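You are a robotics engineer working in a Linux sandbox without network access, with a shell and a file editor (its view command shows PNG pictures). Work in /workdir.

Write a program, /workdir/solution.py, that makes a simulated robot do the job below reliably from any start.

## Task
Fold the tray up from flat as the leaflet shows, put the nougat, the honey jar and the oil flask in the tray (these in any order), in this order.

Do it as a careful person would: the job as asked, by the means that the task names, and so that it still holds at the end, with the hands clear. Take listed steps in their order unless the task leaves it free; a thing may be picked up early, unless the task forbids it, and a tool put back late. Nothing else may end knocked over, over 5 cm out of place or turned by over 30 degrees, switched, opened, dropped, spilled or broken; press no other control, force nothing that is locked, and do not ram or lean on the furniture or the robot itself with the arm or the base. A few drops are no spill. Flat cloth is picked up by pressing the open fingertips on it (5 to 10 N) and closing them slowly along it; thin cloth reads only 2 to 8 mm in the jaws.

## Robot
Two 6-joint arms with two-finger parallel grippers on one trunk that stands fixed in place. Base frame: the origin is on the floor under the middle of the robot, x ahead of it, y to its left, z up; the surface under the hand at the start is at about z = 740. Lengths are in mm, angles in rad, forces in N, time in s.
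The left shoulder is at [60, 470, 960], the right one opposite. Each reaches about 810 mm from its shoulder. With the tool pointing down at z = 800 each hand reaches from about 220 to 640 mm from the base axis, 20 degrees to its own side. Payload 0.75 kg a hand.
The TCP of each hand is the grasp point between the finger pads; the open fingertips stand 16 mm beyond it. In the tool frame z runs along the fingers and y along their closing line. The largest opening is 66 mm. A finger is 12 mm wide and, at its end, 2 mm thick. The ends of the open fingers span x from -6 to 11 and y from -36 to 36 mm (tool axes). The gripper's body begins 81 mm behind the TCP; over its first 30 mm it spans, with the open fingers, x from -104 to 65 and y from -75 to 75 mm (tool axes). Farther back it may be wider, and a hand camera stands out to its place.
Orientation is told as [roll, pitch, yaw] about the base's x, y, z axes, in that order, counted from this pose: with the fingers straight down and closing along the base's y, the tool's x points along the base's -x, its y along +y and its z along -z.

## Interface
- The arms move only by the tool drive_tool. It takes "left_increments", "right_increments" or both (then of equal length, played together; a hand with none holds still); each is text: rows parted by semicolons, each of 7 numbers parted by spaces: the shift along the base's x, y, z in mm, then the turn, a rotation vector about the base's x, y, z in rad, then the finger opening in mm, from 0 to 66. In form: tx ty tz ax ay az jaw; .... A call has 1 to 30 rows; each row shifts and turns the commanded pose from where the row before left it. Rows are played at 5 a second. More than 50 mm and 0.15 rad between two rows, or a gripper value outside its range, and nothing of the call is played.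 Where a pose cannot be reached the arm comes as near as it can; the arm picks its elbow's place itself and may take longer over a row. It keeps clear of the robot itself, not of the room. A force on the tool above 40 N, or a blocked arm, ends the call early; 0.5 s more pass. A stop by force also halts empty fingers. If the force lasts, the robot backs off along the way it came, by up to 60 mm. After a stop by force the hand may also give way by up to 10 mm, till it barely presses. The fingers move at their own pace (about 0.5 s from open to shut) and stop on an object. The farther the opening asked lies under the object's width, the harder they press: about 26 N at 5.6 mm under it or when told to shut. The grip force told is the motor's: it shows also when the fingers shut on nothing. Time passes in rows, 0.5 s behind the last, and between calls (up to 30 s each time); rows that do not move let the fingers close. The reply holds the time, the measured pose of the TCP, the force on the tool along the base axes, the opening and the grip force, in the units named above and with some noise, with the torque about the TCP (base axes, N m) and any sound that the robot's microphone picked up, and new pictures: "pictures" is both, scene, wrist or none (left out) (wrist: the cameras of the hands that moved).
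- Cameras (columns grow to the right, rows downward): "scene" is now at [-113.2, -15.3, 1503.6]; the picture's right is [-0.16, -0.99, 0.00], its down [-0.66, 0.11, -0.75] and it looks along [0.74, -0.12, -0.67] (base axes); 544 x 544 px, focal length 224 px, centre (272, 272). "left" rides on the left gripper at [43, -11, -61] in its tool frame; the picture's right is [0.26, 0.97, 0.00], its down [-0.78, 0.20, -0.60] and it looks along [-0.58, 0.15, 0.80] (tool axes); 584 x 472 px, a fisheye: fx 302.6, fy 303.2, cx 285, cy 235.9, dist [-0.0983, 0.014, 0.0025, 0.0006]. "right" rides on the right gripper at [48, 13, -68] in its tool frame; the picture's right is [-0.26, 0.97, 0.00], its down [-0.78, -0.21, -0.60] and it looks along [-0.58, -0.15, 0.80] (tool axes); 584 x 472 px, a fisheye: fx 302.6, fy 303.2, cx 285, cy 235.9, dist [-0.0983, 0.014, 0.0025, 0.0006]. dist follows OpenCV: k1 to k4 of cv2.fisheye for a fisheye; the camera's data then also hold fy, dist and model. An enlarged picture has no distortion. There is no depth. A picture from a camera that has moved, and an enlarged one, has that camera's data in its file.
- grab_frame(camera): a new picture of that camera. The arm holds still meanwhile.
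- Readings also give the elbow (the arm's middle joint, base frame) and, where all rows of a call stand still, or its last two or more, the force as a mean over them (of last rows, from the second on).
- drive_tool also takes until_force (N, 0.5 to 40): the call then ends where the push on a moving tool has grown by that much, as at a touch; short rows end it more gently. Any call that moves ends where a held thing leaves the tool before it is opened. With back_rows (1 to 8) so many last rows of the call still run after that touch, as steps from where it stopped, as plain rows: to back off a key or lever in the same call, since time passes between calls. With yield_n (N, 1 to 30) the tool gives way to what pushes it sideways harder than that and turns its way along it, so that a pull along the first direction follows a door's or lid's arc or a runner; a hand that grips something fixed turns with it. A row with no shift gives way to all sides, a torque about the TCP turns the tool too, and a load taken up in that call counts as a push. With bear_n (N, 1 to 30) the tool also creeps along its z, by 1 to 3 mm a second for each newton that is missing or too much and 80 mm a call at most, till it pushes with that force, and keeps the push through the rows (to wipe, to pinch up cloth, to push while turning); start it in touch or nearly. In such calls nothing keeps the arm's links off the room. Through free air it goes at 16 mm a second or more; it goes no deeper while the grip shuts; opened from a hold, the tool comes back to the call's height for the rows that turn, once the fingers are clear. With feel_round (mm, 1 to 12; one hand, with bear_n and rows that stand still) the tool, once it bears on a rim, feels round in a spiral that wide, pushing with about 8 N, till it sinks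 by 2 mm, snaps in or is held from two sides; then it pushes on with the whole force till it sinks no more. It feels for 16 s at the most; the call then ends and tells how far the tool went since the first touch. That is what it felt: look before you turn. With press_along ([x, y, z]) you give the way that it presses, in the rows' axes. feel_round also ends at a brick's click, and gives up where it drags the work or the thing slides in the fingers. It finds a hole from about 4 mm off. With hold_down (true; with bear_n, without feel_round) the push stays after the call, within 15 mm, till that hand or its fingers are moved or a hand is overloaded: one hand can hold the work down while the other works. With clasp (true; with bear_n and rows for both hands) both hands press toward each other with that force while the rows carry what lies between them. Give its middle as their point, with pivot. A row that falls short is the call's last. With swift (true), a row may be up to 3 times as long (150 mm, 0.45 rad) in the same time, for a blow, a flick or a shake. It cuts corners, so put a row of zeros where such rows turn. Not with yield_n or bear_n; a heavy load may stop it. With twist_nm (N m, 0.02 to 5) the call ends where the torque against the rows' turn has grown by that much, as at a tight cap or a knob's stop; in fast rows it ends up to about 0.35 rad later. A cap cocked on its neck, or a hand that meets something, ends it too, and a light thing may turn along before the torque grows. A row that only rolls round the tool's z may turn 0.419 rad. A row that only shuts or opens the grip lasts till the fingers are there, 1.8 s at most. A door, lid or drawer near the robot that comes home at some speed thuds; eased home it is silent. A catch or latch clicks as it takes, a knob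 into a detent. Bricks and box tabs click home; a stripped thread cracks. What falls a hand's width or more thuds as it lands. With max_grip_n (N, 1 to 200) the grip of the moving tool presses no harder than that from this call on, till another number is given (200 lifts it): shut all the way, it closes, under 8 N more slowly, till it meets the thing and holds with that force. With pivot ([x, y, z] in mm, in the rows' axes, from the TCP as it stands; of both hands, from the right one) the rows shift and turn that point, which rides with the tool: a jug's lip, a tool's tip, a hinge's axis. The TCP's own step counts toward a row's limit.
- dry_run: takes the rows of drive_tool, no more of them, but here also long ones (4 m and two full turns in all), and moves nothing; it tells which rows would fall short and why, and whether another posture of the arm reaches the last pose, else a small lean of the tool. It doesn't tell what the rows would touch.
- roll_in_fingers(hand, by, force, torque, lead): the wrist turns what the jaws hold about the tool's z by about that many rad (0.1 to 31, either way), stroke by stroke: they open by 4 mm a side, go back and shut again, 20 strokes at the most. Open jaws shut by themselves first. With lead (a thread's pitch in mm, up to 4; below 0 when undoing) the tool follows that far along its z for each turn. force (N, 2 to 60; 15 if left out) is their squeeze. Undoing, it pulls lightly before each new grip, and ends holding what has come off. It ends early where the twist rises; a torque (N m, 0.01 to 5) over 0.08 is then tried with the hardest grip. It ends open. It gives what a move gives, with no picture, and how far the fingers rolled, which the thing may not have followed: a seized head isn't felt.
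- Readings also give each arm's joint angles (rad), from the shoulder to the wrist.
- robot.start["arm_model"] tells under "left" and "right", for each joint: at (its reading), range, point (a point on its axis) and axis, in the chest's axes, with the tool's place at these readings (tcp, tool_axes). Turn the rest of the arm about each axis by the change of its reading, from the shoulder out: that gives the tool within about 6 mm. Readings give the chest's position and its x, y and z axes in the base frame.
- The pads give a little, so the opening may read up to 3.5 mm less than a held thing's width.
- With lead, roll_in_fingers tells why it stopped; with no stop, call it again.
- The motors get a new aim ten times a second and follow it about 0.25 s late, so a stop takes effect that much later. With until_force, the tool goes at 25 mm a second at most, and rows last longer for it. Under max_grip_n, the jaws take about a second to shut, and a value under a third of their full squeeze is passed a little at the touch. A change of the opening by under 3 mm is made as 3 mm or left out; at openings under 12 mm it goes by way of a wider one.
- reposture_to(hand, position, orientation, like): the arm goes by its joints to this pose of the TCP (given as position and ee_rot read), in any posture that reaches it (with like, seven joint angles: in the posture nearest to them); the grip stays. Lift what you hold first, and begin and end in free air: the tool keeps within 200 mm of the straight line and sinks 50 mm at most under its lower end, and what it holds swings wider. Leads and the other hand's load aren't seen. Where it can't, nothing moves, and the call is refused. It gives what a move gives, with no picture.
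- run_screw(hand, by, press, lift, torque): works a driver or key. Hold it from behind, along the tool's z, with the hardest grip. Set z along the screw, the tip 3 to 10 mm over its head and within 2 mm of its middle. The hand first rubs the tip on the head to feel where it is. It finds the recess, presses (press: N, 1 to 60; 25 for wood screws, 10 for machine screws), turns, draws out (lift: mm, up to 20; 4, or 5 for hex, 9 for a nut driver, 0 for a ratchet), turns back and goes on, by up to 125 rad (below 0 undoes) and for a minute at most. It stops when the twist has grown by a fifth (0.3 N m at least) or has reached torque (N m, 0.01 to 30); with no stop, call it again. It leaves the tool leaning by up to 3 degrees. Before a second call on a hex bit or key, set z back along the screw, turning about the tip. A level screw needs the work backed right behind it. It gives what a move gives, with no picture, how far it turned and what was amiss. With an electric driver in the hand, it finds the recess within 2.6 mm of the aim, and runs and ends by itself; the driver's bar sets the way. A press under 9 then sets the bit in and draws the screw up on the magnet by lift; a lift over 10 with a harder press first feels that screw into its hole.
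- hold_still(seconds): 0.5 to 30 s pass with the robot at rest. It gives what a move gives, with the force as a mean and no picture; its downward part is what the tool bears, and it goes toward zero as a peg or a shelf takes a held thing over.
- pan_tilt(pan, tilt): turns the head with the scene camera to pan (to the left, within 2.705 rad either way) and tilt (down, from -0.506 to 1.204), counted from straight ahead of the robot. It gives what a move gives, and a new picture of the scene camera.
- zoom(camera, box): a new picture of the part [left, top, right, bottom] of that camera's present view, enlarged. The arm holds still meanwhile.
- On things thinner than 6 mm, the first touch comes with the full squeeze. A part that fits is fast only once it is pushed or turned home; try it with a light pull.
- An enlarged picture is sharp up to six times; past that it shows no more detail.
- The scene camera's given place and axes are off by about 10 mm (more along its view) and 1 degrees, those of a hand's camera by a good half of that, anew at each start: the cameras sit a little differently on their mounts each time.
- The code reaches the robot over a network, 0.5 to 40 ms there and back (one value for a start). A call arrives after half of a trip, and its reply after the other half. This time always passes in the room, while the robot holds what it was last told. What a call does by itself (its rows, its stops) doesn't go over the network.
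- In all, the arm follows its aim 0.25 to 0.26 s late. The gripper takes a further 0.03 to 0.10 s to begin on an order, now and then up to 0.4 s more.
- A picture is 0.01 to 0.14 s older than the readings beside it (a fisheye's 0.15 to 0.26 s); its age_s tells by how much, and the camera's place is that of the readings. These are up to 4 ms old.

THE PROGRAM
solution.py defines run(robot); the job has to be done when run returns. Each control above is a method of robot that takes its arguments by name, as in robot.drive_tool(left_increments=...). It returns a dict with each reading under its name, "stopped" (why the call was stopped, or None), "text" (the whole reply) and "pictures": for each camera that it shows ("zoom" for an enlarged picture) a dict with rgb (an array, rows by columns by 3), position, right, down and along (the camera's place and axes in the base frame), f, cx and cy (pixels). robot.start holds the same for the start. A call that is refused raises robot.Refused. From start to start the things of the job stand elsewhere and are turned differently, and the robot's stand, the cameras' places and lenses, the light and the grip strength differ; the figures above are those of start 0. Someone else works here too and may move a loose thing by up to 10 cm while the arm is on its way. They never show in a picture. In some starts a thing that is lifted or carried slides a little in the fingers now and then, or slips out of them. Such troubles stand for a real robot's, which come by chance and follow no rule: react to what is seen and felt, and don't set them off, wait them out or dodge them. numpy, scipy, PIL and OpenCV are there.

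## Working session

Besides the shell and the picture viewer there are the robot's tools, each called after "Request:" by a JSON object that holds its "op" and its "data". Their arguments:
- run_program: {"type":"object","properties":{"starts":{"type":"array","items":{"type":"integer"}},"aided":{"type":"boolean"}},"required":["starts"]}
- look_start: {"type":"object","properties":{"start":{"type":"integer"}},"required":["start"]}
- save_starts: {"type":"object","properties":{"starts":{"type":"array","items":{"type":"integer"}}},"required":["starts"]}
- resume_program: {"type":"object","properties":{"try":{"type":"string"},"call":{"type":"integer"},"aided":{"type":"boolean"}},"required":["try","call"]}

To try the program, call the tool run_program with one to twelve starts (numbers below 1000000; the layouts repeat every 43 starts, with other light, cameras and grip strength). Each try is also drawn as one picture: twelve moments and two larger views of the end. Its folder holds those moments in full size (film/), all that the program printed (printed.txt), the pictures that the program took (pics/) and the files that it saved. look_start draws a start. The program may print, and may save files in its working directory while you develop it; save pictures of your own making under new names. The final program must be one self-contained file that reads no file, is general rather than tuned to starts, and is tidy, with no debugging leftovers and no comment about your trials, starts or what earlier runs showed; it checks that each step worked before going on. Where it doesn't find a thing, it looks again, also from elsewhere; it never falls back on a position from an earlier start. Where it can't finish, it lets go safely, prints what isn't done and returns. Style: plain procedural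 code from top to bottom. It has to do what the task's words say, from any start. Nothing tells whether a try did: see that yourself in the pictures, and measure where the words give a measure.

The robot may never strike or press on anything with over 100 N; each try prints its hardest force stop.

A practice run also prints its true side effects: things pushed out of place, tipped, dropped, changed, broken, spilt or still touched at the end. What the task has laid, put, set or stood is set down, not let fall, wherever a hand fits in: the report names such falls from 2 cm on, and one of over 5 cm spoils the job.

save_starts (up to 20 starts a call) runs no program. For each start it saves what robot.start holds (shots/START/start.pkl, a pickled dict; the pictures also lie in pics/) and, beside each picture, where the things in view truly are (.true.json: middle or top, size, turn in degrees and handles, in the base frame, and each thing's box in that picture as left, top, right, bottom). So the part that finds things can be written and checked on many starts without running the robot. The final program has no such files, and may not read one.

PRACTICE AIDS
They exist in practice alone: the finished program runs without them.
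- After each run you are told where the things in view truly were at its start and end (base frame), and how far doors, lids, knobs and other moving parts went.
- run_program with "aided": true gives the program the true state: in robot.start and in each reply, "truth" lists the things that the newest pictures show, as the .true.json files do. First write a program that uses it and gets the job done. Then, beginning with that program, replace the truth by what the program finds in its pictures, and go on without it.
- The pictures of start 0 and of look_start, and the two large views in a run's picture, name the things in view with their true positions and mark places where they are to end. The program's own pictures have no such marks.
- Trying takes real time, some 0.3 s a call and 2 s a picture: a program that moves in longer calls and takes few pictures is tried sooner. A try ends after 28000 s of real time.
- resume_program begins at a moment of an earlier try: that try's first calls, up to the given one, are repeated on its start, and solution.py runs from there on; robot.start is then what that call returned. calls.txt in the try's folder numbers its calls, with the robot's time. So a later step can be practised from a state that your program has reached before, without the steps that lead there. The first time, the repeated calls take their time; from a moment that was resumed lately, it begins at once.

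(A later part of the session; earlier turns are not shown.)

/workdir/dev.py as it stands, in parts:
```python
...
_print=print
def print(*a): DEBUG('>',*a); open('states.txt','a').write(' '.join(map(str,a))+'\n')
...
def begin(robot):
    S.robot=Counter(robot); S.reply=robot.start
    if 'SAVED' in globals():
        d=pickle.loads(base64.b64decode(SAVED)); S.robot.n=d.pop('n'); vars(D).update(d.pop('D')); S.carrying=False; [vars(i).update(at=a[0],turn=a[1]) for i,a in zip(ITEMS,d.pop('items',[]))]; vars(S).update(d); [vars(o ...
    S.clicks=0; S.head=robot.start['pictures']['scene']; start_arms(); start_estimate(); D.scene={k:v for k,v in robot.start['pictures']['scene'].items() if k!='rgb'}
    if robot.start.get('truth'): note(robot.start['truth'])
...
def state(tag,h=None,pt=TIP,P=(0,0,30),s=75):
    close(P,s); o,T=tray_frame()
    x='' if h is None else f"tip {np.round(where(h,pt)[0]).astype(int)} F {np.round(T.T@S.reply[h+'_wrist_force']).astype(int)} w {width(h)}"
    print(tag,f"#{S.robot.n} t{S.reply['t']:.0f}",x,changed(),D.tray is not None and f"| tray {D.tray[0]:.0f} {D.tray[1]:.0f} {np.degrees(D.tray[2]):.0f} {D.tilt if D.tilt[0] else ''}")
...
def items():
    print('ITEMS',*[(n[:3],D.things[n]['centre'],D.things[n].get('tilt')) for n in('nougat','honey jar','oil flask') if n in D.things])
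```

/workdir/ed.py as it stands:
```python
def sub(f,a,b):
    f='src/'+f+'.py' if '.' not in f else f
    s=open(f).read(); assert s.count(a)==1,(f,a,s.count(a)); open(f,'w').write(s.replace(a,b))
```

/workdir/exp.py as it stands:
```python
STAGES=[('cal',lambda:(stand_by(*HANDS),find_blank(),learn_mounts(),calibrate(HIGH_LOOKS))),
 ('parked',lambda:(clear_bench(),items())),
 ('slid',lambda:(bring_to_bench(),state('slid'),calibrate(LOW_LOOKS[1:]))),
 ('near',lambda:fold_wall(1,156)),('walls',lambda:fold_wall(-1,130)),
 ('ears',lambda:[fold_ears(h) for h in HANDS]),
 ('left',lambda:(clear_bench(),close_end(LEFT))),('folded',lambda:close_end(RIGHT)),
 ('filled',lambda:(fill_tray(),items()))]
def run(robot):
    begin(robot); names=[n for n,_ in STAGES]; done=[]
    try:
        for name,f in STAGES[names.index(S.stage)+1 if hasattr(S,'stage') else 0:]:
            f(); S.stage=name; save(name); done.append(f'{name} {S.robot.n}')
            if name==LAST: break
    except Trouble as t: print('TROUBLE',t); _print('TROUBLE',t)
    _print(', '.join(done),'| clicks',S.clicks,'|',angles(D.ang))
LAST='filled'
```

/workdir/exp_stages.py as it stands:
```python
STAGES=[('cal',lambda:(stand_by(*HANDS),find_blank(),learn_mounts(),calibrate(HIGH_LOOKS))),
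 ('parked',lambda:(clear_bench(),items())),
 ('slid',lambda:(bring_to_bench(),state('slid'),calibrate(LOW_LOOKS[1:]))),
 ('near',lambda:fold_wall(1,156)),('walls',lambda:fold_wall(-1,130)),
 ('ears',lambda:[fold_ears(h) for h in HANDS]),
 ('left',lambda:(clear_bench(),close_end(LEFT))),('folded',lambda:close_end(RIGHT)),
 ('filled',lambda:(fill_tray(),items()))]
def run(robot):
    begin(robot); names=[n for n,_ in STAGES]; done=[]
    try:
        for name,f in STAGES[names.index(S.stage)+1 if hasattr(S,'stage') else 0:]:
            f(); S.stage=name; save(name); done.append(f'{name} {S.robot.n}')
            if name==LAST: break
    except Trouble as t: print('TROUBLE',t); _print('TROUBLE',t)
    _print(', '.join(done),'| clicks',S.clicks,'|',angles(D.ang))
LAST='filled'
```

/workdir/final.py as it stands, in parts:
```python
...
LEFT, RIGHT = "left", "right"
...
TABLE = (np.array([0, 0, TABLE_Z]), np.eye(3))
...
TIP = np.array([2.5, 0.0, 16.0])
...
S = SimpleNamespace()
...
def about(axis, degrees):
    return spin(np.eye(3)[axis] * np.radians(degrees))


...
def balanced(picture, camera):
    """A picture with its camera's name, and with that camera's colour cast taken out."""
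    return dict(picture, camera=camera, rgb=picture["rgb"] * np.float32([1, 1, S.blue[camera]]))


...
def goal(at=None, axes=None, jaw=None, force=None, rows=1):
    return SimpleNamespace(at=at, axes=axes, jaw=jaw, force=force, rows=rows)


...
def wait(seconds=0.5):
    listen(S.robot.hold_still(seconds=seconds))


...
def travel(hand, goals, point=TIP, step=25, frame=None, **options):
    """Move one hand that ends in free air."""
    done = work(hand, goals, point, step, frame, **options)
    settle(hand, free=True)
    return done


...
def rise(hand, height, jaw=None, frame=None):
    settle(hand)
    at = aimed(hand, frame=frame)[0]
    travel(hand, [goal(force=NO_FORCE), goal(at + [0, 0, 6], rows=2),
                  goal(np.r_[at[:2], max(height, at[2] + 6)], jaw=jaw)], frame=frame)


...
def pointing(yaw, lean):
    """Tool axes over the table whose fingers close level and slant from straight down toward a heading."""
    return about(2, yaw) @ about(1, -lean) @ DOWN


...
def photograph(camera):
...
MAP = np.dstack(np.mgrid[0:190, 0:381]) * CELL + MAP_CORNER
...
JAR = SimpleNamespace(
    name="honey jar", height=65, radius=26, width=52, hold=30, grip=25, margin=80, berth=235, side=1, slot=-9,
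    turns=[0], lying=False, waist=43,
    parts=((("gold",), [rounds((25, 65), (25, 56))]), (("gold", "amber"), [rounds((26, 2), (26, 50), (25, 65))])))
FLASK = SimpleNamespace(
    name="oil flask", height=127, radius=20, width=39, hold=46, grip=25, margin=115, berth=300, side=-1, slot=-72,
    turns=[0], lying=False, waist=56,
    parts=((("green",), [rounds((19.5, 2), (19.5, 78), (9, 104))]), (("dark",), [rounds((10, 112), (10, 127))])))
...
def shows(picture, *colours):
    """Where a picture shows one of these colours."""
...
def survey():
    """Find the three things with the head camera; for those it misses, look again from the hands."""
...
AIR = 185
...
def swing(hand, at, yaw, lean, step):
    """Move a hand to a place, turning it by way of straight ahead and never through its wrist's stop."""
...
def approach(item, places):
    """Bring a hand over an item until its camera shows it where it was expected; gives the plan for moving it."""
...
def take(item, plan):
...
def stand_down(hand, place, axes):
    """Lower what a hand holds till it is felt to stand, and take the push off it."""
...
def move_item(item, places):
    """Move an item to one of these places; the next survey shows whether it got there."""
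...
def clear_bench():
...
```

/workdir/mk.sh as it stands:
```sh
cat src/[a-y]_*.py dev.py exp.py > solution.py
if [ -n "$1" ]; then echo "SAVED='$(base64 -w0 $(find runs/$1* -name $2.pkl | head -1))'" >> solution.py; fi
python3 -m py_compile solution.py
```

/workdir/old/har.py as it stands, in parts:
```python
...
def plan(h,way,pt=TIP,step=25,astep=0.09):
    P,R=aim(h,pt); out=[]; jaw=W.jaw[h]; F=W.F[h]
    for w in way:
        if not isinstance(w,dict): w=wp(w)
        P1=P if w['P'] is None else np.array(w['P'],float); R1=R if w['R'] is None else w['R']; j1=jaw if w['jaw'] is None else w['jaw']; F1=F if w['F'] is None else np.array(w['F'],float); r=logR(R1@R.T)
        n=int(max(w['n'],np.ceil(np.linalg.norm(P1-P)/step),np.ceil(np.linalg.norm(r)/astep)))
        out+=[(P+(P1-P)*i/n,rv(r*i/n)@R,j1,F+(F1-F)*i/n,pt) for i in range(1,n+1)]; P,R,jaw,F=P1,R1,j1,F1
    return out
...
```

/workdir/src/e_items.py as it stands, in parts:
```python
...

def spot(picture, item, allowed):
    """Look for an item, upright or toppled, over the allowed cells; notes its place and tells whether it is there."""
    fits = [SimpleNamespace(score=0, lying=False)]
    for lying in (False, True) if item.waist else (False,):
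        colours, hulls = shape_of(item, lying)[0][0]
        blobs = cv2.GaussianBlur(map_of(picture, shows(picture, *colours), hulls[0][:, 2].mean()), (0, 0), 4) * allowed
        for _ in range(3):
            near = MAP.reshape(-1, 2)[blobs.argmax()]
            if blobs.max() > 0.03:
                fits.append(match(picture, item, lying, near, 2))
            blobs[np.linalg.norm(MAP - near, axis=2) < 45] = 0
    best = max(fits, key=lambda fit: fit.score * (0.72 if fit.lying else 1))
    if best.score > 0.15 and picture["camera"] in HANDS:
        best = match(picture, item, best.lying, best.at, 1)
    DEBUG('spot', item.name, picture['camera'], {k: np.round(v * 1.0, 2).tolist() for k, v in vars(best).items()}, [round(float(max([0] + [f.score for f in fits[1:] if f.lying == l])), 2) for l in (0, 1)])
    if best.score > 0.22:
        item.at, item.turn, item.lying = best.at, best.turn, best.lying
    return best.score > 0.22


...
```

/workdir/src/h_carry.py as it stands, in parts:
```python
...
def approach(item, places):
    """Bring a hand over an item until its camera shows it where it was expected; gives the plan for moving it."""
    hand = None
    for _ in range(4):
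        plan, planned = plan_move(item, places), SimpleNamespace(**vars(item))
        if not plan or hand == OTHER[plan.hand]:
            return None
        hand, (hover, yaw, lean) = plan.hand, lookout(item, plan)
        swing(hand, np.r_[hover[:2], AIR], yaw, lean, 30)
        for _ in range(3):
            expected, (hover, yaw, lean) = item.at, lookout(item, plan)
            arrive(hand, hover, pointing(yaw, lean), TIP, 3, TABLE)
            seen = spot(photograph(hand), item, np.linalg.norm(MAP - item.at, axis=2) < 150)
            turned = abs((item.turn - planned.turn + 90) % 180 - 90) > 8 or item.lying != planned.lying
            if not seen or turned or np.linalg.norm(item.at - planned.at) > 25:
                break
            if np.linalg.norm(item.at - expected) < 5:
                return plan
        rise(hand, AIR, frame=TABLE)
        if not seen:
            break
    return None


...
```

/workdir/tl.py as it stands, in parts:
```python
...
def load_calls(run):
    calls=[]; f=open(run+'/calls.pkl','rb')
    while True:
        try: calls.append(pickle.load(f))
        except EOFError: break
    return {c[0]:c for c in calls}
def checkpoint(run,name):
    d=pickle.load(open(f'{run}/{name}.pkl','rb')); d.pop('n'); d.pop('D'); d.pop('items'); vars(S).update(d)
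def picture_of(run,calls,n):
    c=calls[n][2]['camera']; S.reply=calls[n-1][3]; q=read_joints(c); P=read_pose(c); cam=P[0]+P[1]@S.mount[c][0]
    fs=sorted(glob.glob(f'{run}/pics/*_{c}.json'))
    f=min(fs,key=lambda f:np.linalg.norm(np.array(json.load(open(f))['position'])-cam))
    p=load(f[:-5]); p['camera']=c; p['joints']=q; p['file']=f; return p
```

Request:
{"op": "resume_program", "data": {"try": "runs/075_start23", "call": 707, "aided": true}}

```text
start 23: the program ran to its end; ended at 1197 s after 185 calls; force stops 0; side effects: none; picture: runs/080_start23/film.png
truly, at the start (base frame, mm): tray middle [487.0, 22.0, 741.0], turned -72.0 degrees; nougat middle [394.0, 479.0, 756.0], turned 16.0 degrees; tray inside top [490.0, 23.0, 743.0], turned -72.0 degrees; honey jar middle [507.0, 349.0, 772.0], turned -61.0 degrees; oil flask middle [319.0, -185.0, 803.0], turned 27.0 degrees; tray front wall middle [398.0, -7.0, 741.0], turned to 0.0 degrees (shut 90.0, open 0.0); tray right front ear middle [443.0, -144.0, 741.0], turned to 0.0 degrees (shut 90.0, open 0.0); tray left front ear middle [355.0, 131.0, 741.0], turned to 0.0 degrees (shut 90.0, open 0.0); tray left inner wall middle [424.0, 216.0, 741.0], turned to 0.0 degrees (shut 90.0, open 0.0); tray left wall top middle [433.0, 188.0, 741.0], turned to 0.0 degrees (shut 90.0, open 0.0); tray left outer wall middle [442.0, 160.0, 741.0], turned to 0.0 degrees (shut 90.0, open 0.0); tray right outer wall middle [531.0, -117.0, 741.0], turned to 0.0 degrees (shut 90.0, open 0.0); tray left back ear middle [530.0, 187.0, 741.0], turned to 0.0 degrees (shut 90.0, open 0.0); tray right wall top middle [540.0, -145.0, 741.0], turned to 0.0 degrees (shut 90.0, open 0.0); tray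 right inner wall middle [549.0, -173.0, 741.0], turned to 0.0 degrees (shut 90.0, open 0.0); tray back wall middle [575.0, 50.0, 741.0], turned to 0.0 degrees (shut 90.0, open 0.0)
truly, at the end (base frame, mm): tray middle [385.0, -4.0, 741.0], turned -90.0 degrees; nougat middle [394.0, 479.0, 756.0], turned 16.0 degrees; tray inside top [389.0, -4.0, 743.0], turned -90.0 degrees; honey jar middle [560.0, 492.0, 772.0], turned -51.0 degrees; oil flask middle [462.0, -485.0, 803.0], turned 124.0 degrees; tray right wall top middle [385.0, -119.0, 795.0], turned to 86.0 degrees (shut 90.0, open 0.0); tray left wall top middle [385.0, 111.0, 795.0], turned to 85.4 degrees (shut 90.0, open 0.0); tray right outer wall middle [385.0, -123.0, 768.0], turned to 89.5 degrees (shut 90.0, open 0.0); tray left front ear middle [348.0, 111.0, 767.0], turned to 89.6 degrees (shut 90.0, open 0.0); tray left outer wall middle [385.0, 115.0, 768.0], turned to 89.5 degrees (shut 90.0, open 0.0); tray right inner wall middle [385.0, -115.0, 769.0], turned to 93.2 degrees (shut 90.0, open 0.0); tray left inner wall middle [385.0, 107.0, 769.0], turned to 93.8 degrees (shut 90.0, open 0.0); tray right back ear middle [423.0, -119.0, 767.0], turned to 89.6 degrees (shut 90.0, open 0.0); tray left back ear middle [422.0, 111.0, 767.0], turned to 89.6 degrees (shut 90.0, open 0.0)
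truly, parts that move: tray front wall turns from 90 (shut) to 0 (open) degrees: 0 at the start, 0 to 89.4 on the way, 89.4 at the end; tray right front ear turns from 90 (shut) to 0 (open) degrees: 0 at the start, 0 to 0 on the way, 0 at the end; tray left front ear turns from 90 (shut) to 0 (open) degrees: 0 at the start, 0 to 89.6 on the way, 89.6 at the end; tray left inner wall turns from 90 (shut) to 0 (open) degrees: 0 at the start, 0 to 93.8 on the way, 93.8 at the end; tray left wall top turns from 90 (shut) to 0 (open) degrees: 0 at the start, 0 to 85.4 on the way, 85.4 at the end; tray left outer wall turns from 90 (shut) to 0 (open) degrees: 0 at the start, 0 to 89.5 on the way, 89.5 at the end; tray right outer wall turns from 90 (shut) to 0 (open) degrees: 0 at the start, 0 to 89.5 on the way, 89.5 at the end; tray left back ear turns from 90 (shut) to 0 (open) degrees: 0 at the start, 0 to 89.6 on the way, 89.6 at the end
```

```bash
cd /workdir && R=$(ls -d runs/* | tail -1); echo $R; cat $R/states.txt; grep -E "spot oil|plan|STOP" $R/log.txt | cut -c1-290 | head -60
```

```text
runs/080_start23
toppled 90 #716 t940   | tray 385 -4 90 
ITEMS ('nou', [394.0, 479.0, 756.0], 0) ('hon', [560.0, 492.0, 772.0], 0) ('oil', [345.0, -409.0, 760.0], 90)
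took g22.8 #734 t965 tip [-419   48   13] F [-1  1  0] w 38.9  | tray 385 -4 90 
set True #749 t985 tip [-484   52   47] F [ 0  6 10] w 38.9  | tray 385 -4 90 
righted #756 t994   | tray 385 -4 90 
ITEMS ('nou', [394.0, 479.0, 756.0], 0) ('hon', [560.0, 492.0, 772.0], 0) ('oil', [336.0, -485.0, 803.0], 0)
toppled 0 #761 t1009   | tray 385 -4 90 
ITEMS ('nou', [394.0, 479.0, 756.0], 0) ('hon', [560.0, 492.0, 772.0], 0) ('oil', [416.0, -485.0, 760.0], 90)
took g23.9 #779 t1033 tip [-480   -6   11] F [1 2 4] w 37.9  | tray 385 -4 90 
set True #794 t1051 tip [-485  -10   44] F [ 3  0 12] w 37.9  | tray 385 -4 90 
righted #801 t1060   | tray 385 -4 90 
ITEMS ('nou', [394.0, 479.0, 756.0], 0) ('hon', [560.0, 492.0, 772.0], 0) ('oil', [401.0, -483.0, 803.0], 0)
toppled 135 #806 t1075   | tray 385 -4 90 
ITEMS ('nou', [394.0, 479.0, 756.0], 0) ('hon', [560.0, 492.0, 772.0], 0) ('oil', [370.0, -409.0, 760.0], 90)
took g23.5 #825 t1101 tip [-416   15   13] F [1 0 1] w 38.1  | tray 385 -4 90 
set True #840 t1121 tip [-484    9   48] F [-1  2  8] w 37.9  | tray 385 -4 90 
righted #847 t1129   | tray 385 -4 90 
ITEMS ('nou', [394.0, 479.0, 756.0], 0) ('hon', [560.0, 492.0, 772.0], 0) ('oil', [384.0, -484.0, 803.0], 0)
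toppled 45 #852 t1145   | tray 385 -4 90 
ITEMS ('nou', [394.0, 479.0, 756.0], 0) ('hon', [560.0, 492.0, 772.0], 0) ('oil', [457.0, -452.0, 760.0], 90)
took g23.4 #869 t1168 tip [-453  -55   14] F [ 0 -1  0] w 37.9  | tray 385 -4 90 
set True #885 t1187 tip [-485  -71   50] F [0 4 8] w 37.9  | tray 385 -4 90 
righted #892 t1195   | tray 385 -4 90 
ITEMS ('nou', [394.0, 479.0, 756.0], 0) ('hon', [560.0, 492.0, 772.0], 0) ('oil', [462.0, -485.0, 803.0], 0)
711 spot oil flask scene {'score': 0.69, 'lying': 0.0, 'turn': 0.0, 'at': [332.0, -488.0]} [0.69, 0.67]
720 spot oil flask scene {'score': 0.44, 'lying': 1.0, 'turn': 78.0, 'at': [340.0, -418.0]} [0.12, 0.44]
724 spot oil flask right {'score': 0.37, 'lying': 1.0, 'turn': 84.0, 'at': [342.0, -419.0]} [0.15, 0.35]
724 plan oil flask namespace(hand='right', grip=array([-1.2, -5.7, 13.1]), yaw=78, lean=-40, place=array([ 340., -490.,   50.]), last_yaw=-90, last_lean=50, cost=np.float64(1.2933333333333334))
755 spot oil flask scene {'score': 0.63, 'lying': 0.0, 'turn': 0.0, 'at': [332.0, -484.0]} [0.63, 0.58]
765 spot oil flask scene {'score': 0.35, 'lying': 1.0, 'turn': 0.0, 'at': [408.0, -486.0]} [0.15, 0.35]
769 spot oil flask right {'score': 0.43, 'lying': 1.0, 'turn': 0.0, 'at': [402.0, -486.0]} [0.25, 0.4]
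772 spot oil flask right {'score': 0.43, 'lying': 1.0, 'turn': 0.0, 'at': [402.0, -486.0]} [0.25, 0.41]
772 plan oil flask namespace(hand='right', grip=array([-5.8,  0. , 13.1]), yaw=0, lean=-40, place=array([ 400., -490.,   50.]), last_yaw=-90, last_lean=50, cost=np.float64(0.5447213595499958))
800 spot oil flask scene {'score': 0.73, 'lying': 0.0, 'turn': 0.0, 'at': [398.0, -484.0]} [0.73, 0.69]
810 spot oil flask scene {'score': 0.54, 'lying': 1.0, 'turn': 114.0, 'at': [372.0, -418.0]} [0.16, 0.54]
814 spot oil flask right {'score': 0.53, 'lying': 1.0, 'turn': 108.0, 'at': [367.0, -419.0]} [0.23, 0.48]
817 spot oil flask right {'score': 0.51, 'lying': 1.0, 'turn': 114.0, 'at': [371.0, -418.0]} [0.22, 0.46]
817 plan oil flask namespace(hand='right', grip=array([ 2.4, -5.5, 13.3]), yaw=-66, lean=42, place=array([ 380., -490.,   50.]), last_yaw=90, last_lean=-48, cost=np.float64(1.2288820721921634))
846 spot oil flask scene {'score': 0.57, 'lying': 0.0, 'turn': 0.0, 'at': [382.0, -484.0]} [0.57, 0.53]
856 spot oil flask scene {'score': 0.34, 'lying': 1.0, 'turn': 24.0, 'at': [452.0, -454.0]} [0.13, 0.34]
860 spot oil flask right {'score': 0.36, 'lying': 1.0, 'turn': 24.0, 'at': [451.0, -455.0]} [0.18, 0.33]
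860 plan oil flask namespace(hand='right', grip=array([-5.3, -2.4, 13.1]), yaw=24, lean=-40, place=array([ 460., -490.,   50.]), last_yaw=-90, last_lean=50, cost=np.float64(0.8177242224791911))
891 spot oil flask scene {'score': 0.69, 'lying': 0.0, 'turn': 0.0, 'at': [458.0, -484.0]} [0.69, 0.63]
```

```bash
cd /workdir && cat > exp_right.py <<'EOF'
def topple(item,heading_,z):
    h=LEFT if item.at[1]>0 else RIGHT; d=about(2,heading_)[:,0]; P=np.r_[item.at,z]
    travel(h,[goal(np.r_[(P-50*d)[:2],AIR],pointing(0,10),0),goal(P-50*d)],frame=TABLE)
    travel(h,[goal(P+45*d)],TIP,5,TABLE); rise(h,AIR,66,TABLE); wait(3); state('toppled %d'%heading_); items()
def bring(item,x,y):
    move_item(item,lambda it,h,l:[(0,np.array([x,y,it.hold],float),0)]); survey()
def lay(item,yaw):
    h=LEFT; plan=approach(item,parking_places); plan.yaw,plan.lean,plan.grip=yaw,45,np.array([0,0,30.])
    rise(h,AIR,frame=TABLE); swing(h,np.r_[item.at,AIR],yaw,45,30); take(item,plan)
    swing(h,np.array([430,400,70.]),yaw,45,12); swing(h,np.array([400,380,60.]),yaw,-42,12)
    stand_down(h,np.array([400,380,22.]),pointing(yaw,-42)); travel(h,[goal(jaw=66,rows=4)],max_grip_n=200); rise(h,AIR,frame=TABLE); wait(3); state('laid'); items()
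def run(robot):
    begin(robot); S.carrying=None
    try:
        survey()
        lay(JAR,-30); clear_bench(); state('righted'); items()
        for y in (-282,-255):
            bring(FLASK,378,y)
            topple(FLASK,90,112)
            clear_bench(); state('righted'); items()
    except Trouble as t: print('TROUBLE',t); _print('TROUBLE',t)
EOF
cp exp_right.py exp.py && sh mk.sh 075_start23 folded; cp exp_stages.py exp.py
```

```text
(no output)
```

Request:
{"op": "resume_program", "data": {"try": "runs/075_start23", "call": 707, "aided": true}}

```text
start 23: the program ran to its end; ended at 1448 s after 451 calls; force stops 0; side effects: none; picture: runs/081_start23/film.png
truly, at the start (base frame, mm): tray middle [487.0, 22.0, 741.0], turned -72.0 degrees; nougat middle [394.0, 479.0, 756.0], turned 16.0 degrees; tray inside top [490.0, 23.0, 743.0], turned -72.0 degrees; honey jar middle [507.0, 349.0, 772.0], turned -61.0 degrees; oil flask middle [319.0, -185.0, 803.0], turned 27.0 degrees; tray front wall middle [398.0, -7.0, 741.0], turned to 0.0 degrees (shut 90.0, open 0.0); tray right front ear middle [443.0, -144.0, 741.0], turned to 0.0 degrees (shut 90.0, open 0.0); tray left front ear middle [355.0, 131.0, 741.0], turned to 0.0 degrees (shut 90.0, open 0.0); tray left inner wall middle [424.0, 216.0, 741.0], turned to 0.0 degrees (shut 90.0, open 0.0); tray left wall top middle [433.0, 188.0, 741.0], turned to 0.0 degrees (shut 90.0, open 0.0); tray left outer wall middle [442.0, 160.0, 741.0], turned to 0.0 degrees (shut 90.0, open 0.0); tray right outer wall middle [531.0, -117.0, 741.0], turned to 0.0 degrees (shut 90.0, open 0.0); tray left back ear middle [530.0, 187.0, 741.0], turned to 0.0 degrees (shut 90.0, open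 0.0); tray right wall top middle [540.0, -145.0, 741.0], turned to 0.0 degrees (shut 90.0, open 0.0); tray right inner wall middle [549.0, -173.0, 741.0], turned to 0.0 degrees (shut 90.0, open 0.0); tray back wall middle [575.0, 50.0, 741.0], turned to 0.0 degrees (shut 90.0, open 0.0)
truly, at the end (base frame, mm): tray middle [385.0, -4.0, 741.0], turned -90.0 degrees; nougat middle [394.0, 479.0, 756.0], turned 16.0 degrees; tray inside top [389.0, -4.0, 743.0], turned -90.0 degrees; honey jar middle [561.0, 484.0, 772.0], turned 78.0 degrees; oil flask middle [388.0, -202.0, 760.0], turned -6.0 degrees; tray right wall top middle [385.0, -119.0, 795.0], turned to 86.0 degrees (shut 90.0, open 0.0); tray right outer wall middle [385.0, -123.0, 768.0], turned to 89.5 degrees (shut 90.0, open 0.0); tray right inner wall middle [385.0, -115.0, 769.0], turned to 93.2 degrees (shut 90.0, open 0.0); tray right back ear middle [423.0, -119.0, 767.0], turned to 89.6 degrees (shut 90.0, open 0.0); tray front wall middle [319.0, -4.0, 768.0], turned to 89.4 degrees (shut 90.0, open 0.0); tray back wall middle [452.0, -4.0, 768.0], turned to 89.4 degrees (shut 90.0, open 0.0); tray left wall top middle [385.0, 111.0, 795.0], turned to 85.4 degrees (shut 90.0, open 0.0); tray left inner wall middle [385.0, 107.0, 769.0], turned to 93.8 degrees (shut 90.0, open 0.0); tray left outer wall middle [385.0, 115.0, 768.0], turned to 89.5 degrees (shut 90.0, open 0.0)
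truly, parts that move: tray front wall turns from 90 (shut) to 0 (open) degrees: 0 at the start, 0 to 89.4 on the way, 89.4 at the end; tray right front ear turns from 90 (shut) to 0 (open) degrees: 0 at the start, 0 to 0 on the way, 0 at the end; tray left front ear turns from 90 (shut) to 0 (open) degrees: 0 at the start, 0 to 89.6 on the way, 89.6 at the end; tray left inner wall turns from 90 (shut) to 0 (open) degrees: 0 at the start, 0 to 93.8 on the way, 93.8 at the end; tray left wall top turns from 90 (shut) to 0 (open) degrees: 0 at the start, 0 to 85.4 on the way, 85.4 at the end; tray left outer wall turns from 90 (shut) to 0 (open) degrees: 0 at the start, 0 to 89.5 on the way, 89.5 at the end; tray right outer wall turns from 90 (shut) to 0 (open) degrees: 0 at the start, 0 to 89.5 on the way, 89.5 at the end; tray left back ear turns from 90 (shut) to 0 (open) degrees: 0 at the start, 0 to 89.6 on the way, 89.6 at the end
TROUBLE the oil flask is in the way of folding
```

```bash
cd /workdir && R=$(ls -d runs/* | tail -1); echo $R; cat $R/states.txt; grep -E "spot (oil|hon)|plan|STOP" $R/log.txt | sed -e "s/'score'//; s/'lying'/L/; s/np.float64//g; s/namespace//; s/array//g" | cut -c1-200 | head -80
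```

```text
runs/081_start23
took g22.4 #731 t954 tip [ 492 -183   30] F [-1  3  3] w 51.3  | tray 385 -4 90 
laid #744 t976   | tray 385 -4 90 
ITEMS ('nou', [394.0, 479.0, 756.0], 0) ('hon', [404.0, 379.0, 766.0], 90) ('oil', [335.0, -488.0, 803.0], 0)
took g23.1 #760 t998 tip [378 -26  18] F [2 5 1] w 50.5  | tray 385 -4 90 
set True #774 t1017 tip [ 493 -181   39] F [0 7 9] w 50.5  | tray 385 -4 90 
righted #781 t1026   | tray 385 -4 90 
ITEMS ('nou', [394.0, 479.0, 756.0], 0) ('hon', [561.0, 484.0, 772.0], 0) ('oil', [335.0, -488.0, 803.0], 0)
took g23.0 #794 t1045 tip [-483   57   46] F [0 3 0] w 38.2  | tray 385 -4 90 
set True #805 t1057 tip [-276   10   46] F [-3  7  7] w 38.2  | tray 385 -4 90 
toppled 90 #816 t1077   | tray 385 -4 90 
ITEMS ('nou', [394.0, 479.0, 756.0], 0) ('hon', [561.0, 484.0, 772.0], 0) ('oil', [388.0, -202.0, 760.0], 90)
TROUBLE the oil flask is in the way of folding
711 spot honey jar scene {: 0.52, L: 0.0, 'turn': 0.0, 'at': [556.0, 490.0]} [0.52, 0.51]
711 spot oil flask scene {: 0.68, L: 0.0, 'turn': 0.0, 'at': [332.0, -488.0]} [0.68, 0.67]
717 spot honey jar left {: 0.81, L: 0.0, 'turn': 0.0, 'at': [561.0, 488.0]} [0.76, 0.55]
720 spot honey jar left {: 0.82, L: 0.0, 'turn': 0.0, 'at': [561.0, 488.0]} [0.76, 0.52]
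748 spot honey jar scene {: 0.27, L: 1.0, 'turn': 330.0, 'at': [410.0, 370.0]} [0.13, 0.27]
748 spot oil flask scene {: 0.67, L: 0.0, 'turn': 0.0, 'at': [332.0, -488.0]} [0.67, 0.66]
752 spot honey jar left {: 0.31, L: 1.0, 'turn': 330.0, 'at': [411.0, 370.0]} [0.2, 0.28]
752 plan honey jar (hand='left', grip=([-5. ,  2.9, 19.1]), yaw=-30, lean=-40, place=([560., 490.,  37.]), last_yaw=90, last_lean=50, cost=(1.627135302281594))
780 spot honey jar scene {: 0.66, L: 0.0, 'turn': 0.0, 'at': [556.0, 480.0]} [0.66, 0.62]
780 spot oil flask scene {: 0.69, L: 0.0, 'turn': 0.0, 'at': [332.0, -488.0]} [0.69, 0.67]
785 spot oil flask right {: 0.66, L: 0.0, 'turn': 0.0, 'at': [333.0, -488.0]} [0.6, 0.34]
785 plan oil flask (hand='right', grip=([ 0,  0, 46]), yaw=0, lean=10, place=([ 378., -282.,   46.]), last_yaw=0, last_lean=10)
811 spot honey jar scene {: 0.65, L: 0.0, 'turn': 0.0, 'at': [556.0, 480.0]} [0.65, 0.62]
811 spot oil flask scene {: 0.69, L: 0.0, 'turn': 0.0, 'at': [378.0, -282.0]} [0.69, 0.71]
820 spot honey jar scene {: 0.66, L: 0.0, 'turn': 0.0, 'at': [556.0, 480.0]} [0.66, 0.62]
820 spot oil flask scene {: 0.4, L: 1.0, 'turn': 84.0, 'at': [386.0, -212.0]} [0.11, 0.4]
824 spot oil flask right {: 0.31, L: 0.0, 'turn': 0.0, 'at': [351.0, -191.0]} [0.28, 0.34]
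829 spot oil flask right {: 0.44, L: 1.0, 'turn': 84.0, 'at': [385.0, -211.0]} [0.19, 0.35]
834 spot oil flask right {: 0.3, L: 0.0, 'turn': 0.0, 'at': [351.0, -191.0]} [0.27, 0.34]
839 spot oil flask right {: 0.44, L: 1.0, 'turn': 84.0, 'at': [385.0, -212.0]} [0.19, 0.35]
840 plan oil flask None
844 spot honey jar scene {: 0.65, L: 0.0, 'turn': 0.0, 'at': [556.0, 480.0]} [0.65, 0.62]
844 spot oil flask scene {: 0.39, L: 1.0, 'turn': 84.0, 'at': [386.0, -212.0]} [0.11, 0.39]
848 spot oil flask right {: 0.31, L: 0.0, 'turn': 0.0, 'at': [351.0, -191.0]} [0.28, 0.34]
853 spot oil flask right {: 0.42, L: 1.0, 'turn': 72.0, 'at': [390.0, -181.0]} [0.17, 0.37]
858 spot oil flask right {: 0.41, L: 1.0, 'turn': 84.0, 'at': [385.0, -212.0]} [0.22, 0.34]
863 spot oil flask right {: 0.27, L: 0.0, 'turn': 0.0, 'at': [349.0, -191.0]} [0.28, 0.34]
864 plan oil flask None
868 spot honey jar scene {: 0.65, L: 0.0, 'turn': 0.0, 'at': [556.0, 480.0]} [0.65, 0.62]
868 spot oil flask scene {: 0.4, L: 1.0, 'turn': 84.0, 'at': [386.0, -212.0]} [0.11, 0.4]
873 spot oil flask right {: 0.31, L: 0.0, 'turn': 0.0, 'at': [351.0, -190.0]} [0.29, 0.34]
878 spot oil flask right {: 0.42, L: 1.0, 'turn': 78.0, 'at': [392.0, -182.0]} [0.18, 0.38]
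883 spot oil flask right {: 0.42, L: 1.0, 'turn': 84.0, 'at': [385.0, -213.0]} [0.2, 0.35]
888 spot oil flask right {: 0.3, L: 0.0, 'turn': 0.0, 'at': [351.0, -190.0]} [0.27, 0.34]
889 plan oil flask None
893 spot honey jar scene {: 0.65, L: 0.0, 'turn': 0.0, 'at': [556.0, 480.0]} [0.65, 0.62]
893 spot oil flask scene {: 0.4, L: 1.0, 'turn': 84.0, 'at': [386.0, -212.0]} [0.11, 0.4]
897 spot oil flask right {: 0.29, L: 0.0, 'turn': 0.0, 'at': [350.0, -191.0]} [0.27, 0.34]
902 spot oil flask right {: 0.39, L: 1.0, 'turn': 72.0, 'at': [390.0, -181.0]} [0.19, 0.35]
907 spot oil flask right {: 0.41, L: 1.0, 'turn': 84.0, 'at': [385.0, -213.0]} [0.22, 0.35]
912 spot oil flask right {: 0.32, L: 0.0, 'turn': 0.0, 'at': [351.0, -191.0]} [0.28, 0.34]
913 plan oil flask None
917 spot honey jar scene {: 0.65, L: 0.0, 'turn': 0.0, 'at': [556.0, 480.0]} [0.65, 0.62]
917 spot oil flask scene {: 0.4, L: 1.0, 'turn': 84.0, 'at': [386.0, -212.0]} [0.11, 0.4]
922 spot oil flask right {: 0.32, L: 0.0, 'turn': 0.0, 'at': [351.0, -191.0]} [0.29, 0.34]
927 spot oil flask right {: 0.41, L: 1.0, 'turn': 78.0, 'at': [391.0, -183.0]} [0.2, 0.37]
932 spot oil flask right {: 0.42, L: 1.0, 'turn': 84.0, 'at': [385.0, -213.0]} [0.21, 0.35]
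937 spot oil flask right {: 0.32, L: 0.0, 'turn': 0.0, 'at': [351.0, -191.0]} [0.28, 0.34]
938 plan oil flask None
942 spot honey jar scene {: 0.65, L: 0.0, 'turn': 0.0, 'at': [556.0, 480.0]} [0.65, 0.62]
942 spot oil flask scene {: 0.39, L: 1.0, 'turn': 84.0, 'at': [386.0, -212.0]} [0.11, 0.39]
947 spot oil flask right {: 0.32, L: 0.0, 'turn': 0.0, 'at': [352.0, -191.0]} [0.29, 0.35]
952 spot oil flask right {: 0.45, L: 1.0, 'turn': 84.0, 'at': [385.0, -212.0]} [0.18, 0.36]
957 spot oil flask right {: 0.3, L: 0.0, 'turn': 0.0, 'at': [350.0, -191.0]} [0.27, 0.33]
962 spot oil flask right {: 0.44, L: 1.0, 'turn': 84.0, 'at': [385.0, -212.0]} [0.22, 0.35]
963 plan oil flask None
967 spot honey jar scene {: 0.65, L: 0.0, 'turn': 0.0, 'at': [556.0, 480.0]} [0.65, 0.62]
967 spot oil flask scene {: 0.41, L: 1.0, 'turn': 84.0, 'at': [386.0, -212.0]} [0.11, 0.41]
971 spot oil flask right {: 0.31, L: 0.0, 'turn': 0.0, 'at': [351.0, -191.0]} [0.27, 0.34]
976 spot oil flask right {: 0.38, L: 1.0, 'turn': 78.0, 'at': [390.0, -183.0]} [0.21, 0.35]
981 spot oil flask right {: 0.4, L: 1.0, 'turn': 84.0, 'at': [385.0, -213.0]} [0.22, 0.34]
986 spot oil flask right {: 0.32, L: 0.0, 'turn': 0.0, 'at': [351.0, -191.0]} [0.29, 0.34]
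987 plan oil flask None
991 spot honey jar scene {: 0.65, L: 0.0, 'turn': 0.0, 'at': [556.0, 480.0]} [0.65, 0.62]
991 spot oil flask scene {: 0.4, L: 1.0, 'turn': 84.0, 'at': [386.0, -212.0]} [0.11, 0.4]
995 spot oil flask right {: 0.28, L: 0.0, 'turn': 0.0, 'at': [350.0, -190.0]} [0.27, 0.33]
1000 spot oil flask right {: 0.44, L: 1.0, 'turn': 84.0, 'at': [386.0, -212.0]} [0.2, 0.35]
1005 spot oil flask right {: 0.31, L: 0.0, 'turn': 0.0, 'at': [349.0, -191.0]} [0.27, 0.34]
1010 spot oil flask right {: 0.42, L: 1.0, 'turn': 72.0, 'at': [388.0, -181.0]} [0.21, 0.37]
1011 plan oil flask None
1015 spot honey jar scene {: 0.65, L: 0.0, 'turn': 0.0, 'at': [556.0, 480.0]} [0.65, 0.62]
1015 spot oil flask scene {: 0.4, L: 1.0, 'turn': 84.0, 'at': [386.0, -212.0]} [0.11, 0.4]
1019 spot oil flask right {: 0.3, L: 0.0, 'turn': 0.0, 'at': [350.0, -191.0]} [0.28, 0.34]
1024 spot oil flask right {: 0.39, L: 1.0, 'turn': 72.0, 'at': [389.0, -181.0]} [0.19, 0.35]
1029 spot oil flask right {: 0.42, L: 1.0, 'turn': 84.0, 'at': [385.0, -213.0]} [0.21, 0.36]
1034 spot oil flask right {: 0.31, L: 0.0, 'turn': 0.0, 'at': [351.0, -191.0]} [0.28, 0.35]
1035 plan oil flask None
1039 spot honey jar scene {: 0.65, L: 0.0, 'turn': 0.0, 'at': [556.0, 480.0]} [0.65, 0.62]
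1039 spot oil flask scene {: 0.4, L: 1.0, 'turn': 84.0, 'at': [384.0, -212.0]} [0.11, 0.4]
1044 spot oil flask right {: 0.3, L: 0.0, 'turn': 0.0, 'at': [350.0, -190.0]} [0.27, 0.34]
```

```bash
cd /workdir && cat > tmp/lie.py <<'EOF'
exec(open('tl.py').read())
run='runs/081_start23'; calls=load_calls(run); checkpoint('runs/075_start23','folded')
out=[]
for n in (752,824,829,853):
    p=picture_of(run,calls,n); p=dict(balanced(p,p['camera']))
    im=np.clip(p['rgb'],0,255).astype(np.uint8)
    m=im//3; m[shows(p,'green')]=(0,255,0); m[shows(p,'dark')]=(0,0,255); m[shows(p,'gold')]=(255,255,0); m[shows(p,'amber')]=(255,128,0)
    out.append(np.vstack([im,m]))
cv2.imwrite('tmp/v.png',cv2.resize(np.hstack(out),None,fx=.75,fy=.75)[...,::-1])
EOF
python3 tmp/lie.py
```

```text
(no output)
```

View /workdir/tmp/v.png

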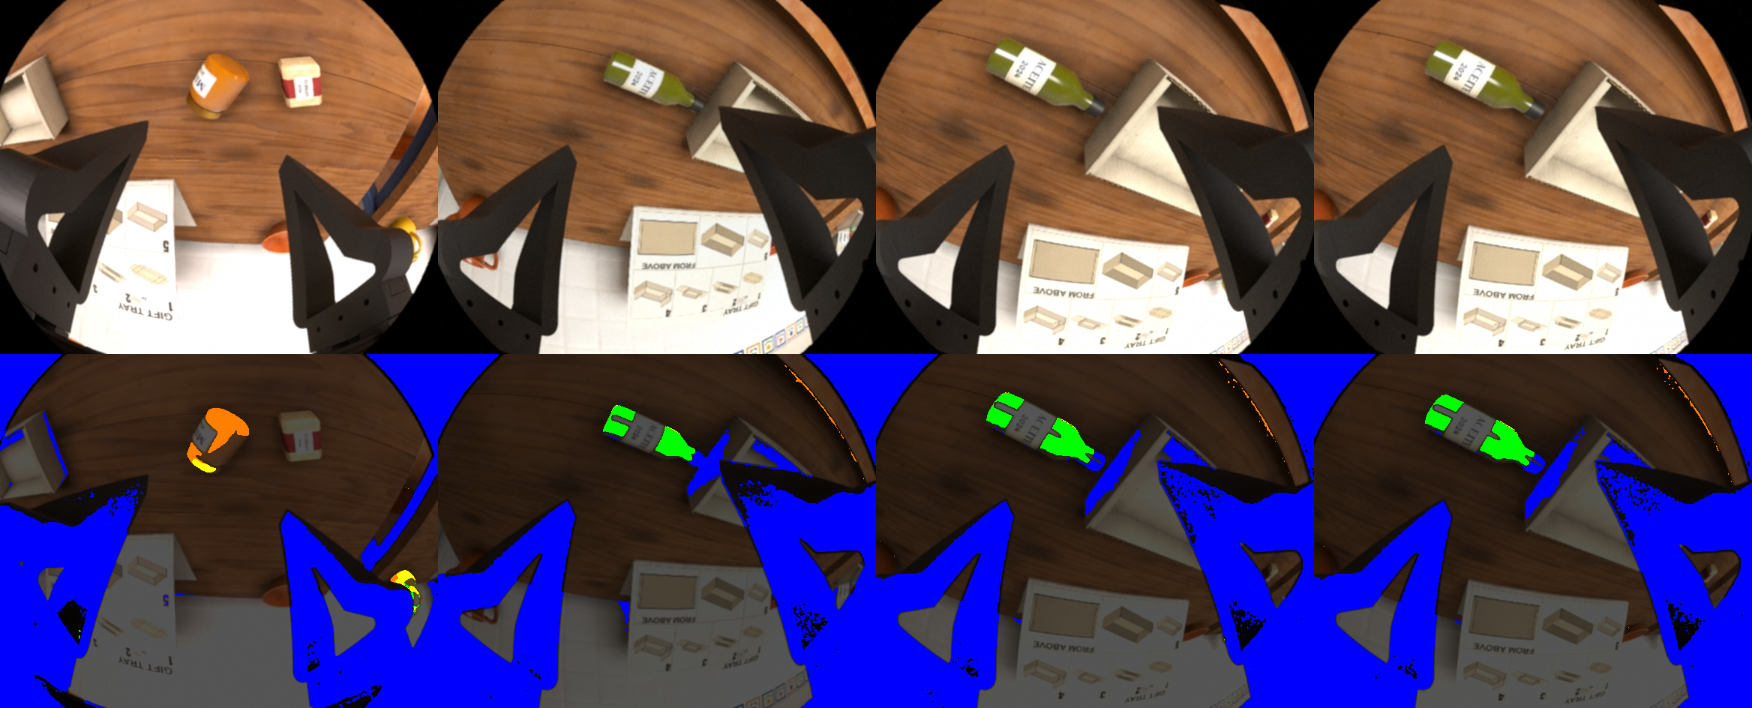

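```bash
cd /workdir && python3 - <<'EOF'
from ed import sub
sub('src/e_items.py','''def spot(picture, item, allowed):
    """Look for an item, upright or toppled, over the allowed cells; notes its place and tells whether it is there."""
    fits = [SimpleNamespace(score=0, lying=False)]
    for lying in (False, True) if item.waist else (False,):
''','''def spot(picture, item, allowed, postures=(False, True)):
    """Look for an item, upright or toppled, over the allowed cells; notes its place and tells whether it is there."""
    fits = [SimpleNamespace(score=0, lying=False)]
    for lying in postures if item.waist else (False,):
''')
sub('src/h_carry.py','''            seen = spot(photograph(hand), item, np.linalg.norm(MAP - item.at, axis=2) < 150)
            turned = abs((item.turn - planned.turn + 90) % 180 - 90) > 8 or item.lying != planned.lying
''','''            seen = spot(photograph(hand), item, np.linalg.norm(MAP - item.at, axis=2) < 150, (item.lying,))
            turned = abs((item.turn - planned.turn + 90) % 180 - 90) > 8
''')
sub('exp_right.py','''        lay(JAR,-30); clear_bench(); state('righted'); items()
''','')
EOF
cp exp_right.py exp.py && sh mk.sh 075_start23 folded; cp exp_stages.py exp.py
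cat > show.sh <<'EOF'
R=$(ls -d runs/* | tail -1); echo $R; cat $R/states.txt | sed -e 's/| tray.*//' ; grep -E "spot ($1)|plan|STOP" $R/log.txt | sed -e "s/'score'//; s/'lying'/L/; s/np.float64//g; s/namespace//; s/array//g" | cut -c1-200 | head -${2:-30}
EOF
```

```text
(no output)
```

Request:
{"op": "resume_program", "data": {"try": "runs/075_start23", "call": 707, "aided": true}}

```text
start 23: the program ran to its end; ended at 1236 s after 224 calls; force stops 0; side effects: none; picture: runs/082_start23/film.png
truly, at the start (base frame, mm): tray middle [487.0, 22.0, 741.0], turned -72.0 degrees; nougat middle [394.0, 479.0, 756.0], turned 16.0 degrees; tray inside top [490.0, 23.0, 743.0], turned -72.0 degrees; honey jar middle [507.0, 349.0, 772.0], turned -61.0 degrees; oil flask middle [319.0, -185.0, 803.0], turned 27.0 degrees; tray front wall middle [398.0, -7.0, 741.0], turned to 0.0 degrees (shut 90.0, open 0.0); tray right front ear middle [443.0, -144.0, 741.0], turned to 0.0 degrees (shut 90.0, open 0.0); tray left front ear middle [355.0, 131.0, 741.0], turned to 0.0 degrees (shut 90.0, open 0.0); tray left inner wall middle [424.0, 216.0, 741.0], turned to 0.0 degrees (shut 90.0, open 0.0); tray left wall top middle [433.0, 188.0, 741.0], turned to 0.0 degrees (shut 90.0, open 0.0); tray left outer wall middle [442.0, 160.0, 741.0], turned to 0.0 degrees (shut 90.0, open 0.0); tray right outer wall middle [531.0, -117.0, 741.0], turned to 0.0 degrees (shut 90.0, open 0.0); tray left back ear middle [530.0, 187.0, 741.0], turned to 0.0 degrees (shut 90.0, open 0.0); tray right wall top middle [540.0, -145.0, 741.0], turned to 0.0 degrees (shut 90.0, open 0.0); tray right inner wall middle [549.0, -173.0, 741.0], turned to 0.0 degrees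 (shut 90.0, open 0.0); tray back wall middle [575.0, 50.0, 741.0], turned to 0.0 degrees (shut 90.0, open 0.0)
truly, at the end (base frame, mm): tray middle [385.0, 16.0, 741.0], turned -90.0 degrees; nougat middle [394.0, 479.0, 756.0], turned 16.0 degrees; tray inside top [389.0, 16.0, 743.0], turned -90.0 degrees; honey jar middle [560.0, 492.0, 772.0], turned -51.0 degrees; oil flask middle [381.0, -485.0, 803.0], turned -16.0 degrees; tray left wall top middle [385.0, 131.0, 795.0], turned to 85.4 degrees (shut 90.0, open 0.0); tray right wall top middle [386.0, -100.0, 795.0], turned to 86.0 degrees (shut 90.0, open 0.0); tray left front ear middle [348.0, 131.0, 767.0], turned to 89.6 degrees (shut 90.0, open 0.0); tray left outer wall middle [385.0, 134.0, 768.0], turned to 89.5 degrees (shut 90.0, open 0.0); tray left inner wall middle [385.0, 127.0, 769.0], turned to 93.8 degrees (shut 90.0, open 0.0); tray right outer wall middle [386.0, -103.0, 768.0], turned to 89.5 degrees (shut 90.0, open 0.0); tray left back ear middle [422.0, 131.0, 767.0], turned to 89.6 degrees (shut 90.0, open 0.0); tray right inner wall middle [386.0, -96.0, 769.0], turned to 93.2 degrees (shut 90.0, open 0.0); tray right back ear middle [423.0, -99.0, 767.0], turned to 89.6 degrees (shut 90.0, open 0.0)
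truly, parts that move: tray front wall turns from 90 (shut) to 0 (open) degrees: 0 at the start, 0 to 89.4 on the way, 89.4 at the end; tray right front ear turns from 90 (shut) to 0 (open) degrees: 0 at the start, 0 to 0 on the way, 0 at the end; tray left front ear turns from 90 (shut) to 0 (open) degrees: 0 at the start, 0 to 89.6 on the way, 89.6 at the end; tray left inner wall turns from 90 (shut) to 0 (open) degrees: 0 at the start, 0 to 93.8 on the way, 93.8 at the end; tray left wall top turns from 90 (shut) to 0 (open) degrees: 0 at the start, 0 to 85.4 on the way, 85.4 at the end; tray left outer wall turns from 90 (shut) to 0 (open) degrees: 0 at the start, 0 to 89.5 on the way, 89.5 at the end; tray right outer wall turns from 90 (shut) to 0 (open) degrees: 0 at the start, 0 to 89.5 on the way, 89.5 at the end; tray left back ear turns from 90 (shut) to 0 (open) degrees: 0 at the start, 0 to 89.6 on the way, 89.6 at the end
```

```bash
cd /workdir && sh show.sh oil 34
```

```text
runs/082_start23
took g22.9 #721 t940 tip [-482   57   47] F [ 1 -2  1] w 38.2  
set True #734 t954 tip [-275    9   48] F [-1  0  8] w 38.2  
toppled 90 #745 t974   
ITEMS ('nou', [394.0, 479.0, 756.0], 0) ('hon', [560.0, 492.0, 772.0], 0) ('oil', [390.0, -200.0, 760.0], 90)
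took g23.1 #766 t1001 tip [-195   -2   12] F [ 1 -1  0] w 37.9  
set True #779 t1018 tip [-484   11   10] F [-1  6  7] w 37.9  
took g23.2 #798 t1051 tip [-498   11   12] F [-2  3  2] w 37.9  
set True #812 t1070 tip [-484   11   49] F [-2  4  9] w 37.9  
righted #819 t1079   
ITEMS ('nou', [394.0, 479.0, 756.0], 0) ('hon', [560.0, 492.0, 772.0], 0) ('oil', [381.0, -484.0, 803.0], 0)
took g23.1 #830 t1095 tip [-479   11   46] F [0 0 1] w 37.8  
set True #842 t1108 tip [-248   10   47] F [-3  7 11] w 37.9  
toppled 90 #853 t1128   
ITEMS ('nou', [394.0, 479.0, 756.0], 0) ('hon', [560.0, 492.0, 772.0], 0) ('oil', [380.0, -171.0, 760.0], 90)
took g22.5 #874 t1154 tip [-182    4   12] F [1 0 0] w 37.9  
set True #889 t1174 tip [-503    2   11] F [-1 -4 -1] w 37.9  
took g23.2 #908 t1205 tip [-520    5   13] F [ 1 -4  1] w 38.2  
set True #924 t1226 tip [-504    3   48] F [-1  0 -1] w 38.1  
righted #931 t1234   
ITEMS ('nou', [394.0, 479.0, 756.0], 0) ('hon', [560.0, 492.0, 772.0], 0) ('oil', [381.0, -485.0, 803.0], 0)
711 spot oil flask scene {: 0.68, L: 0.0, 'turn': 0.0, 'at': [332.0, -488.0]} [0.68, 0.67]
715 spot oil flask right {: 0.66, L: 0.0, 'turn': 0.0, 'at': [333.0, -488.0]} [0.6, 0.0]
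715 plan oil flask (hand='right', grip=([ 0,  0, 46]), yaw=0, lean=10, place=([ 378., -282.,   46.]), last_yaw=0, last_lean=10)
740 spot oil flask scene {: 0.69, L: 0.0, 'turn': 0.0, 'at': [378.0, -280.0]} [0.69, 0.71]
749 spot oil flask scene {: 0.38, L: 1.0, 'turn': 84.0, 'at': [388.0, -210.0]} [0.11, 0.38]
754 spot oil flask right {: 0.37, L: 1.0, 'turn': 84.0, 'at': [389.0, -201.0]} [0.0, 0.33]
758 spot oil flask right {: 0.37, L: 1.0, 'turn': 84.0, 'at': [389.0, -201.0]} [0.0, 0.32]
758 plan oil flask (hand='right', grip=([ 0.,  0., 11.]), yaw=84, lean=0, place=([ 380., -490.,   11.]), last_yaw=90, last_lean=0, cost=(1.4339046453342612))
785 spot oil flask scene {: 0.45, L: 1.0, 'turn': 90.0, 'at': [378.0, -498.0]} [0.12, 0.45]
789 spot oil flask right {: 0.4, L: 1.0, 'turn': 90.0, 'at': [378.0, -499.0]} [0.0, 0.38]
789 plan oil flask (hand='right', grip=([-0. , -5.8, 13.1]), yaw=90, lean=-40, place=([ 380., -490.,   50.]), last_yaw=-90, last_lean=50, cost=(1.0412310562561766))
818 spot oil flask scene {: 0.62, L: 0.0, 'turn': 0.0, 'at': [378.0, -484.0]} [0.62, 0.61]
824 spot oil flask right {: 0.66, L: 0.0, 'turn': 0.0, 'at': [379.0, -485.0]} [0.59, 0.0]
824 plan oil flask (hand='right', grip=([ 0,  0, 46]), yaw=0, lean=10, place=([ 378., -255.,   46.]), last_yaw=0, last_lean=10)
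848 spot oil flask scene {: 0.64, L: 0.0, 'turn': 0.0, 'at': [378.0, -254.0]} [0.64, 0.65]
857 spot oil flask scene {: 0.5, L: 1.0, 'turn': 90.0, 'at': [378.0, -182.0]} [0.11, 0.5]
862 spot oil flask right {: 0.49, L: 1.0, 'turn': 90.0, 'at': [376.0, -171.0]} [0.0, 0.46]
866 spot oil flask right {: 0.49, L: 1.0, 'turn': 90.0, 'at': [377.0, -171.0]} [0.0, 0.46]
866 plan oil flask (hand='right', grip=([ 0.,  0., 11.]), yaw=90, lean=0, place=([ 380., -490.,   11.]), last_yaw=90, last_lean=0, cost=(1.5400324671902212))
895 spot oil flask scene {: 0.61, L: 1.0, 'turn': 90.0, 'at': [380.0, -502.0]} [0.13, 0.61]
899 spot oil flask right {: 0.54, L: 1.0, 'turn': 90.0, 'at': [379.0, -501.0]} [0.0, 0.52]
899 plan oil flask (hand='right', grip=([-0. , -5.8, 13.1]), yaw=90, lean=-40, place=([ 380., -490.,   50.]), last_yaw=-90, last_lean=50, cost=(1.06))
930 spot oil flask scene {: 0.68, L: 0.0, 'turn': 0.0, 'at': [378.0, -484.0]} [0.68, 0.65]
```

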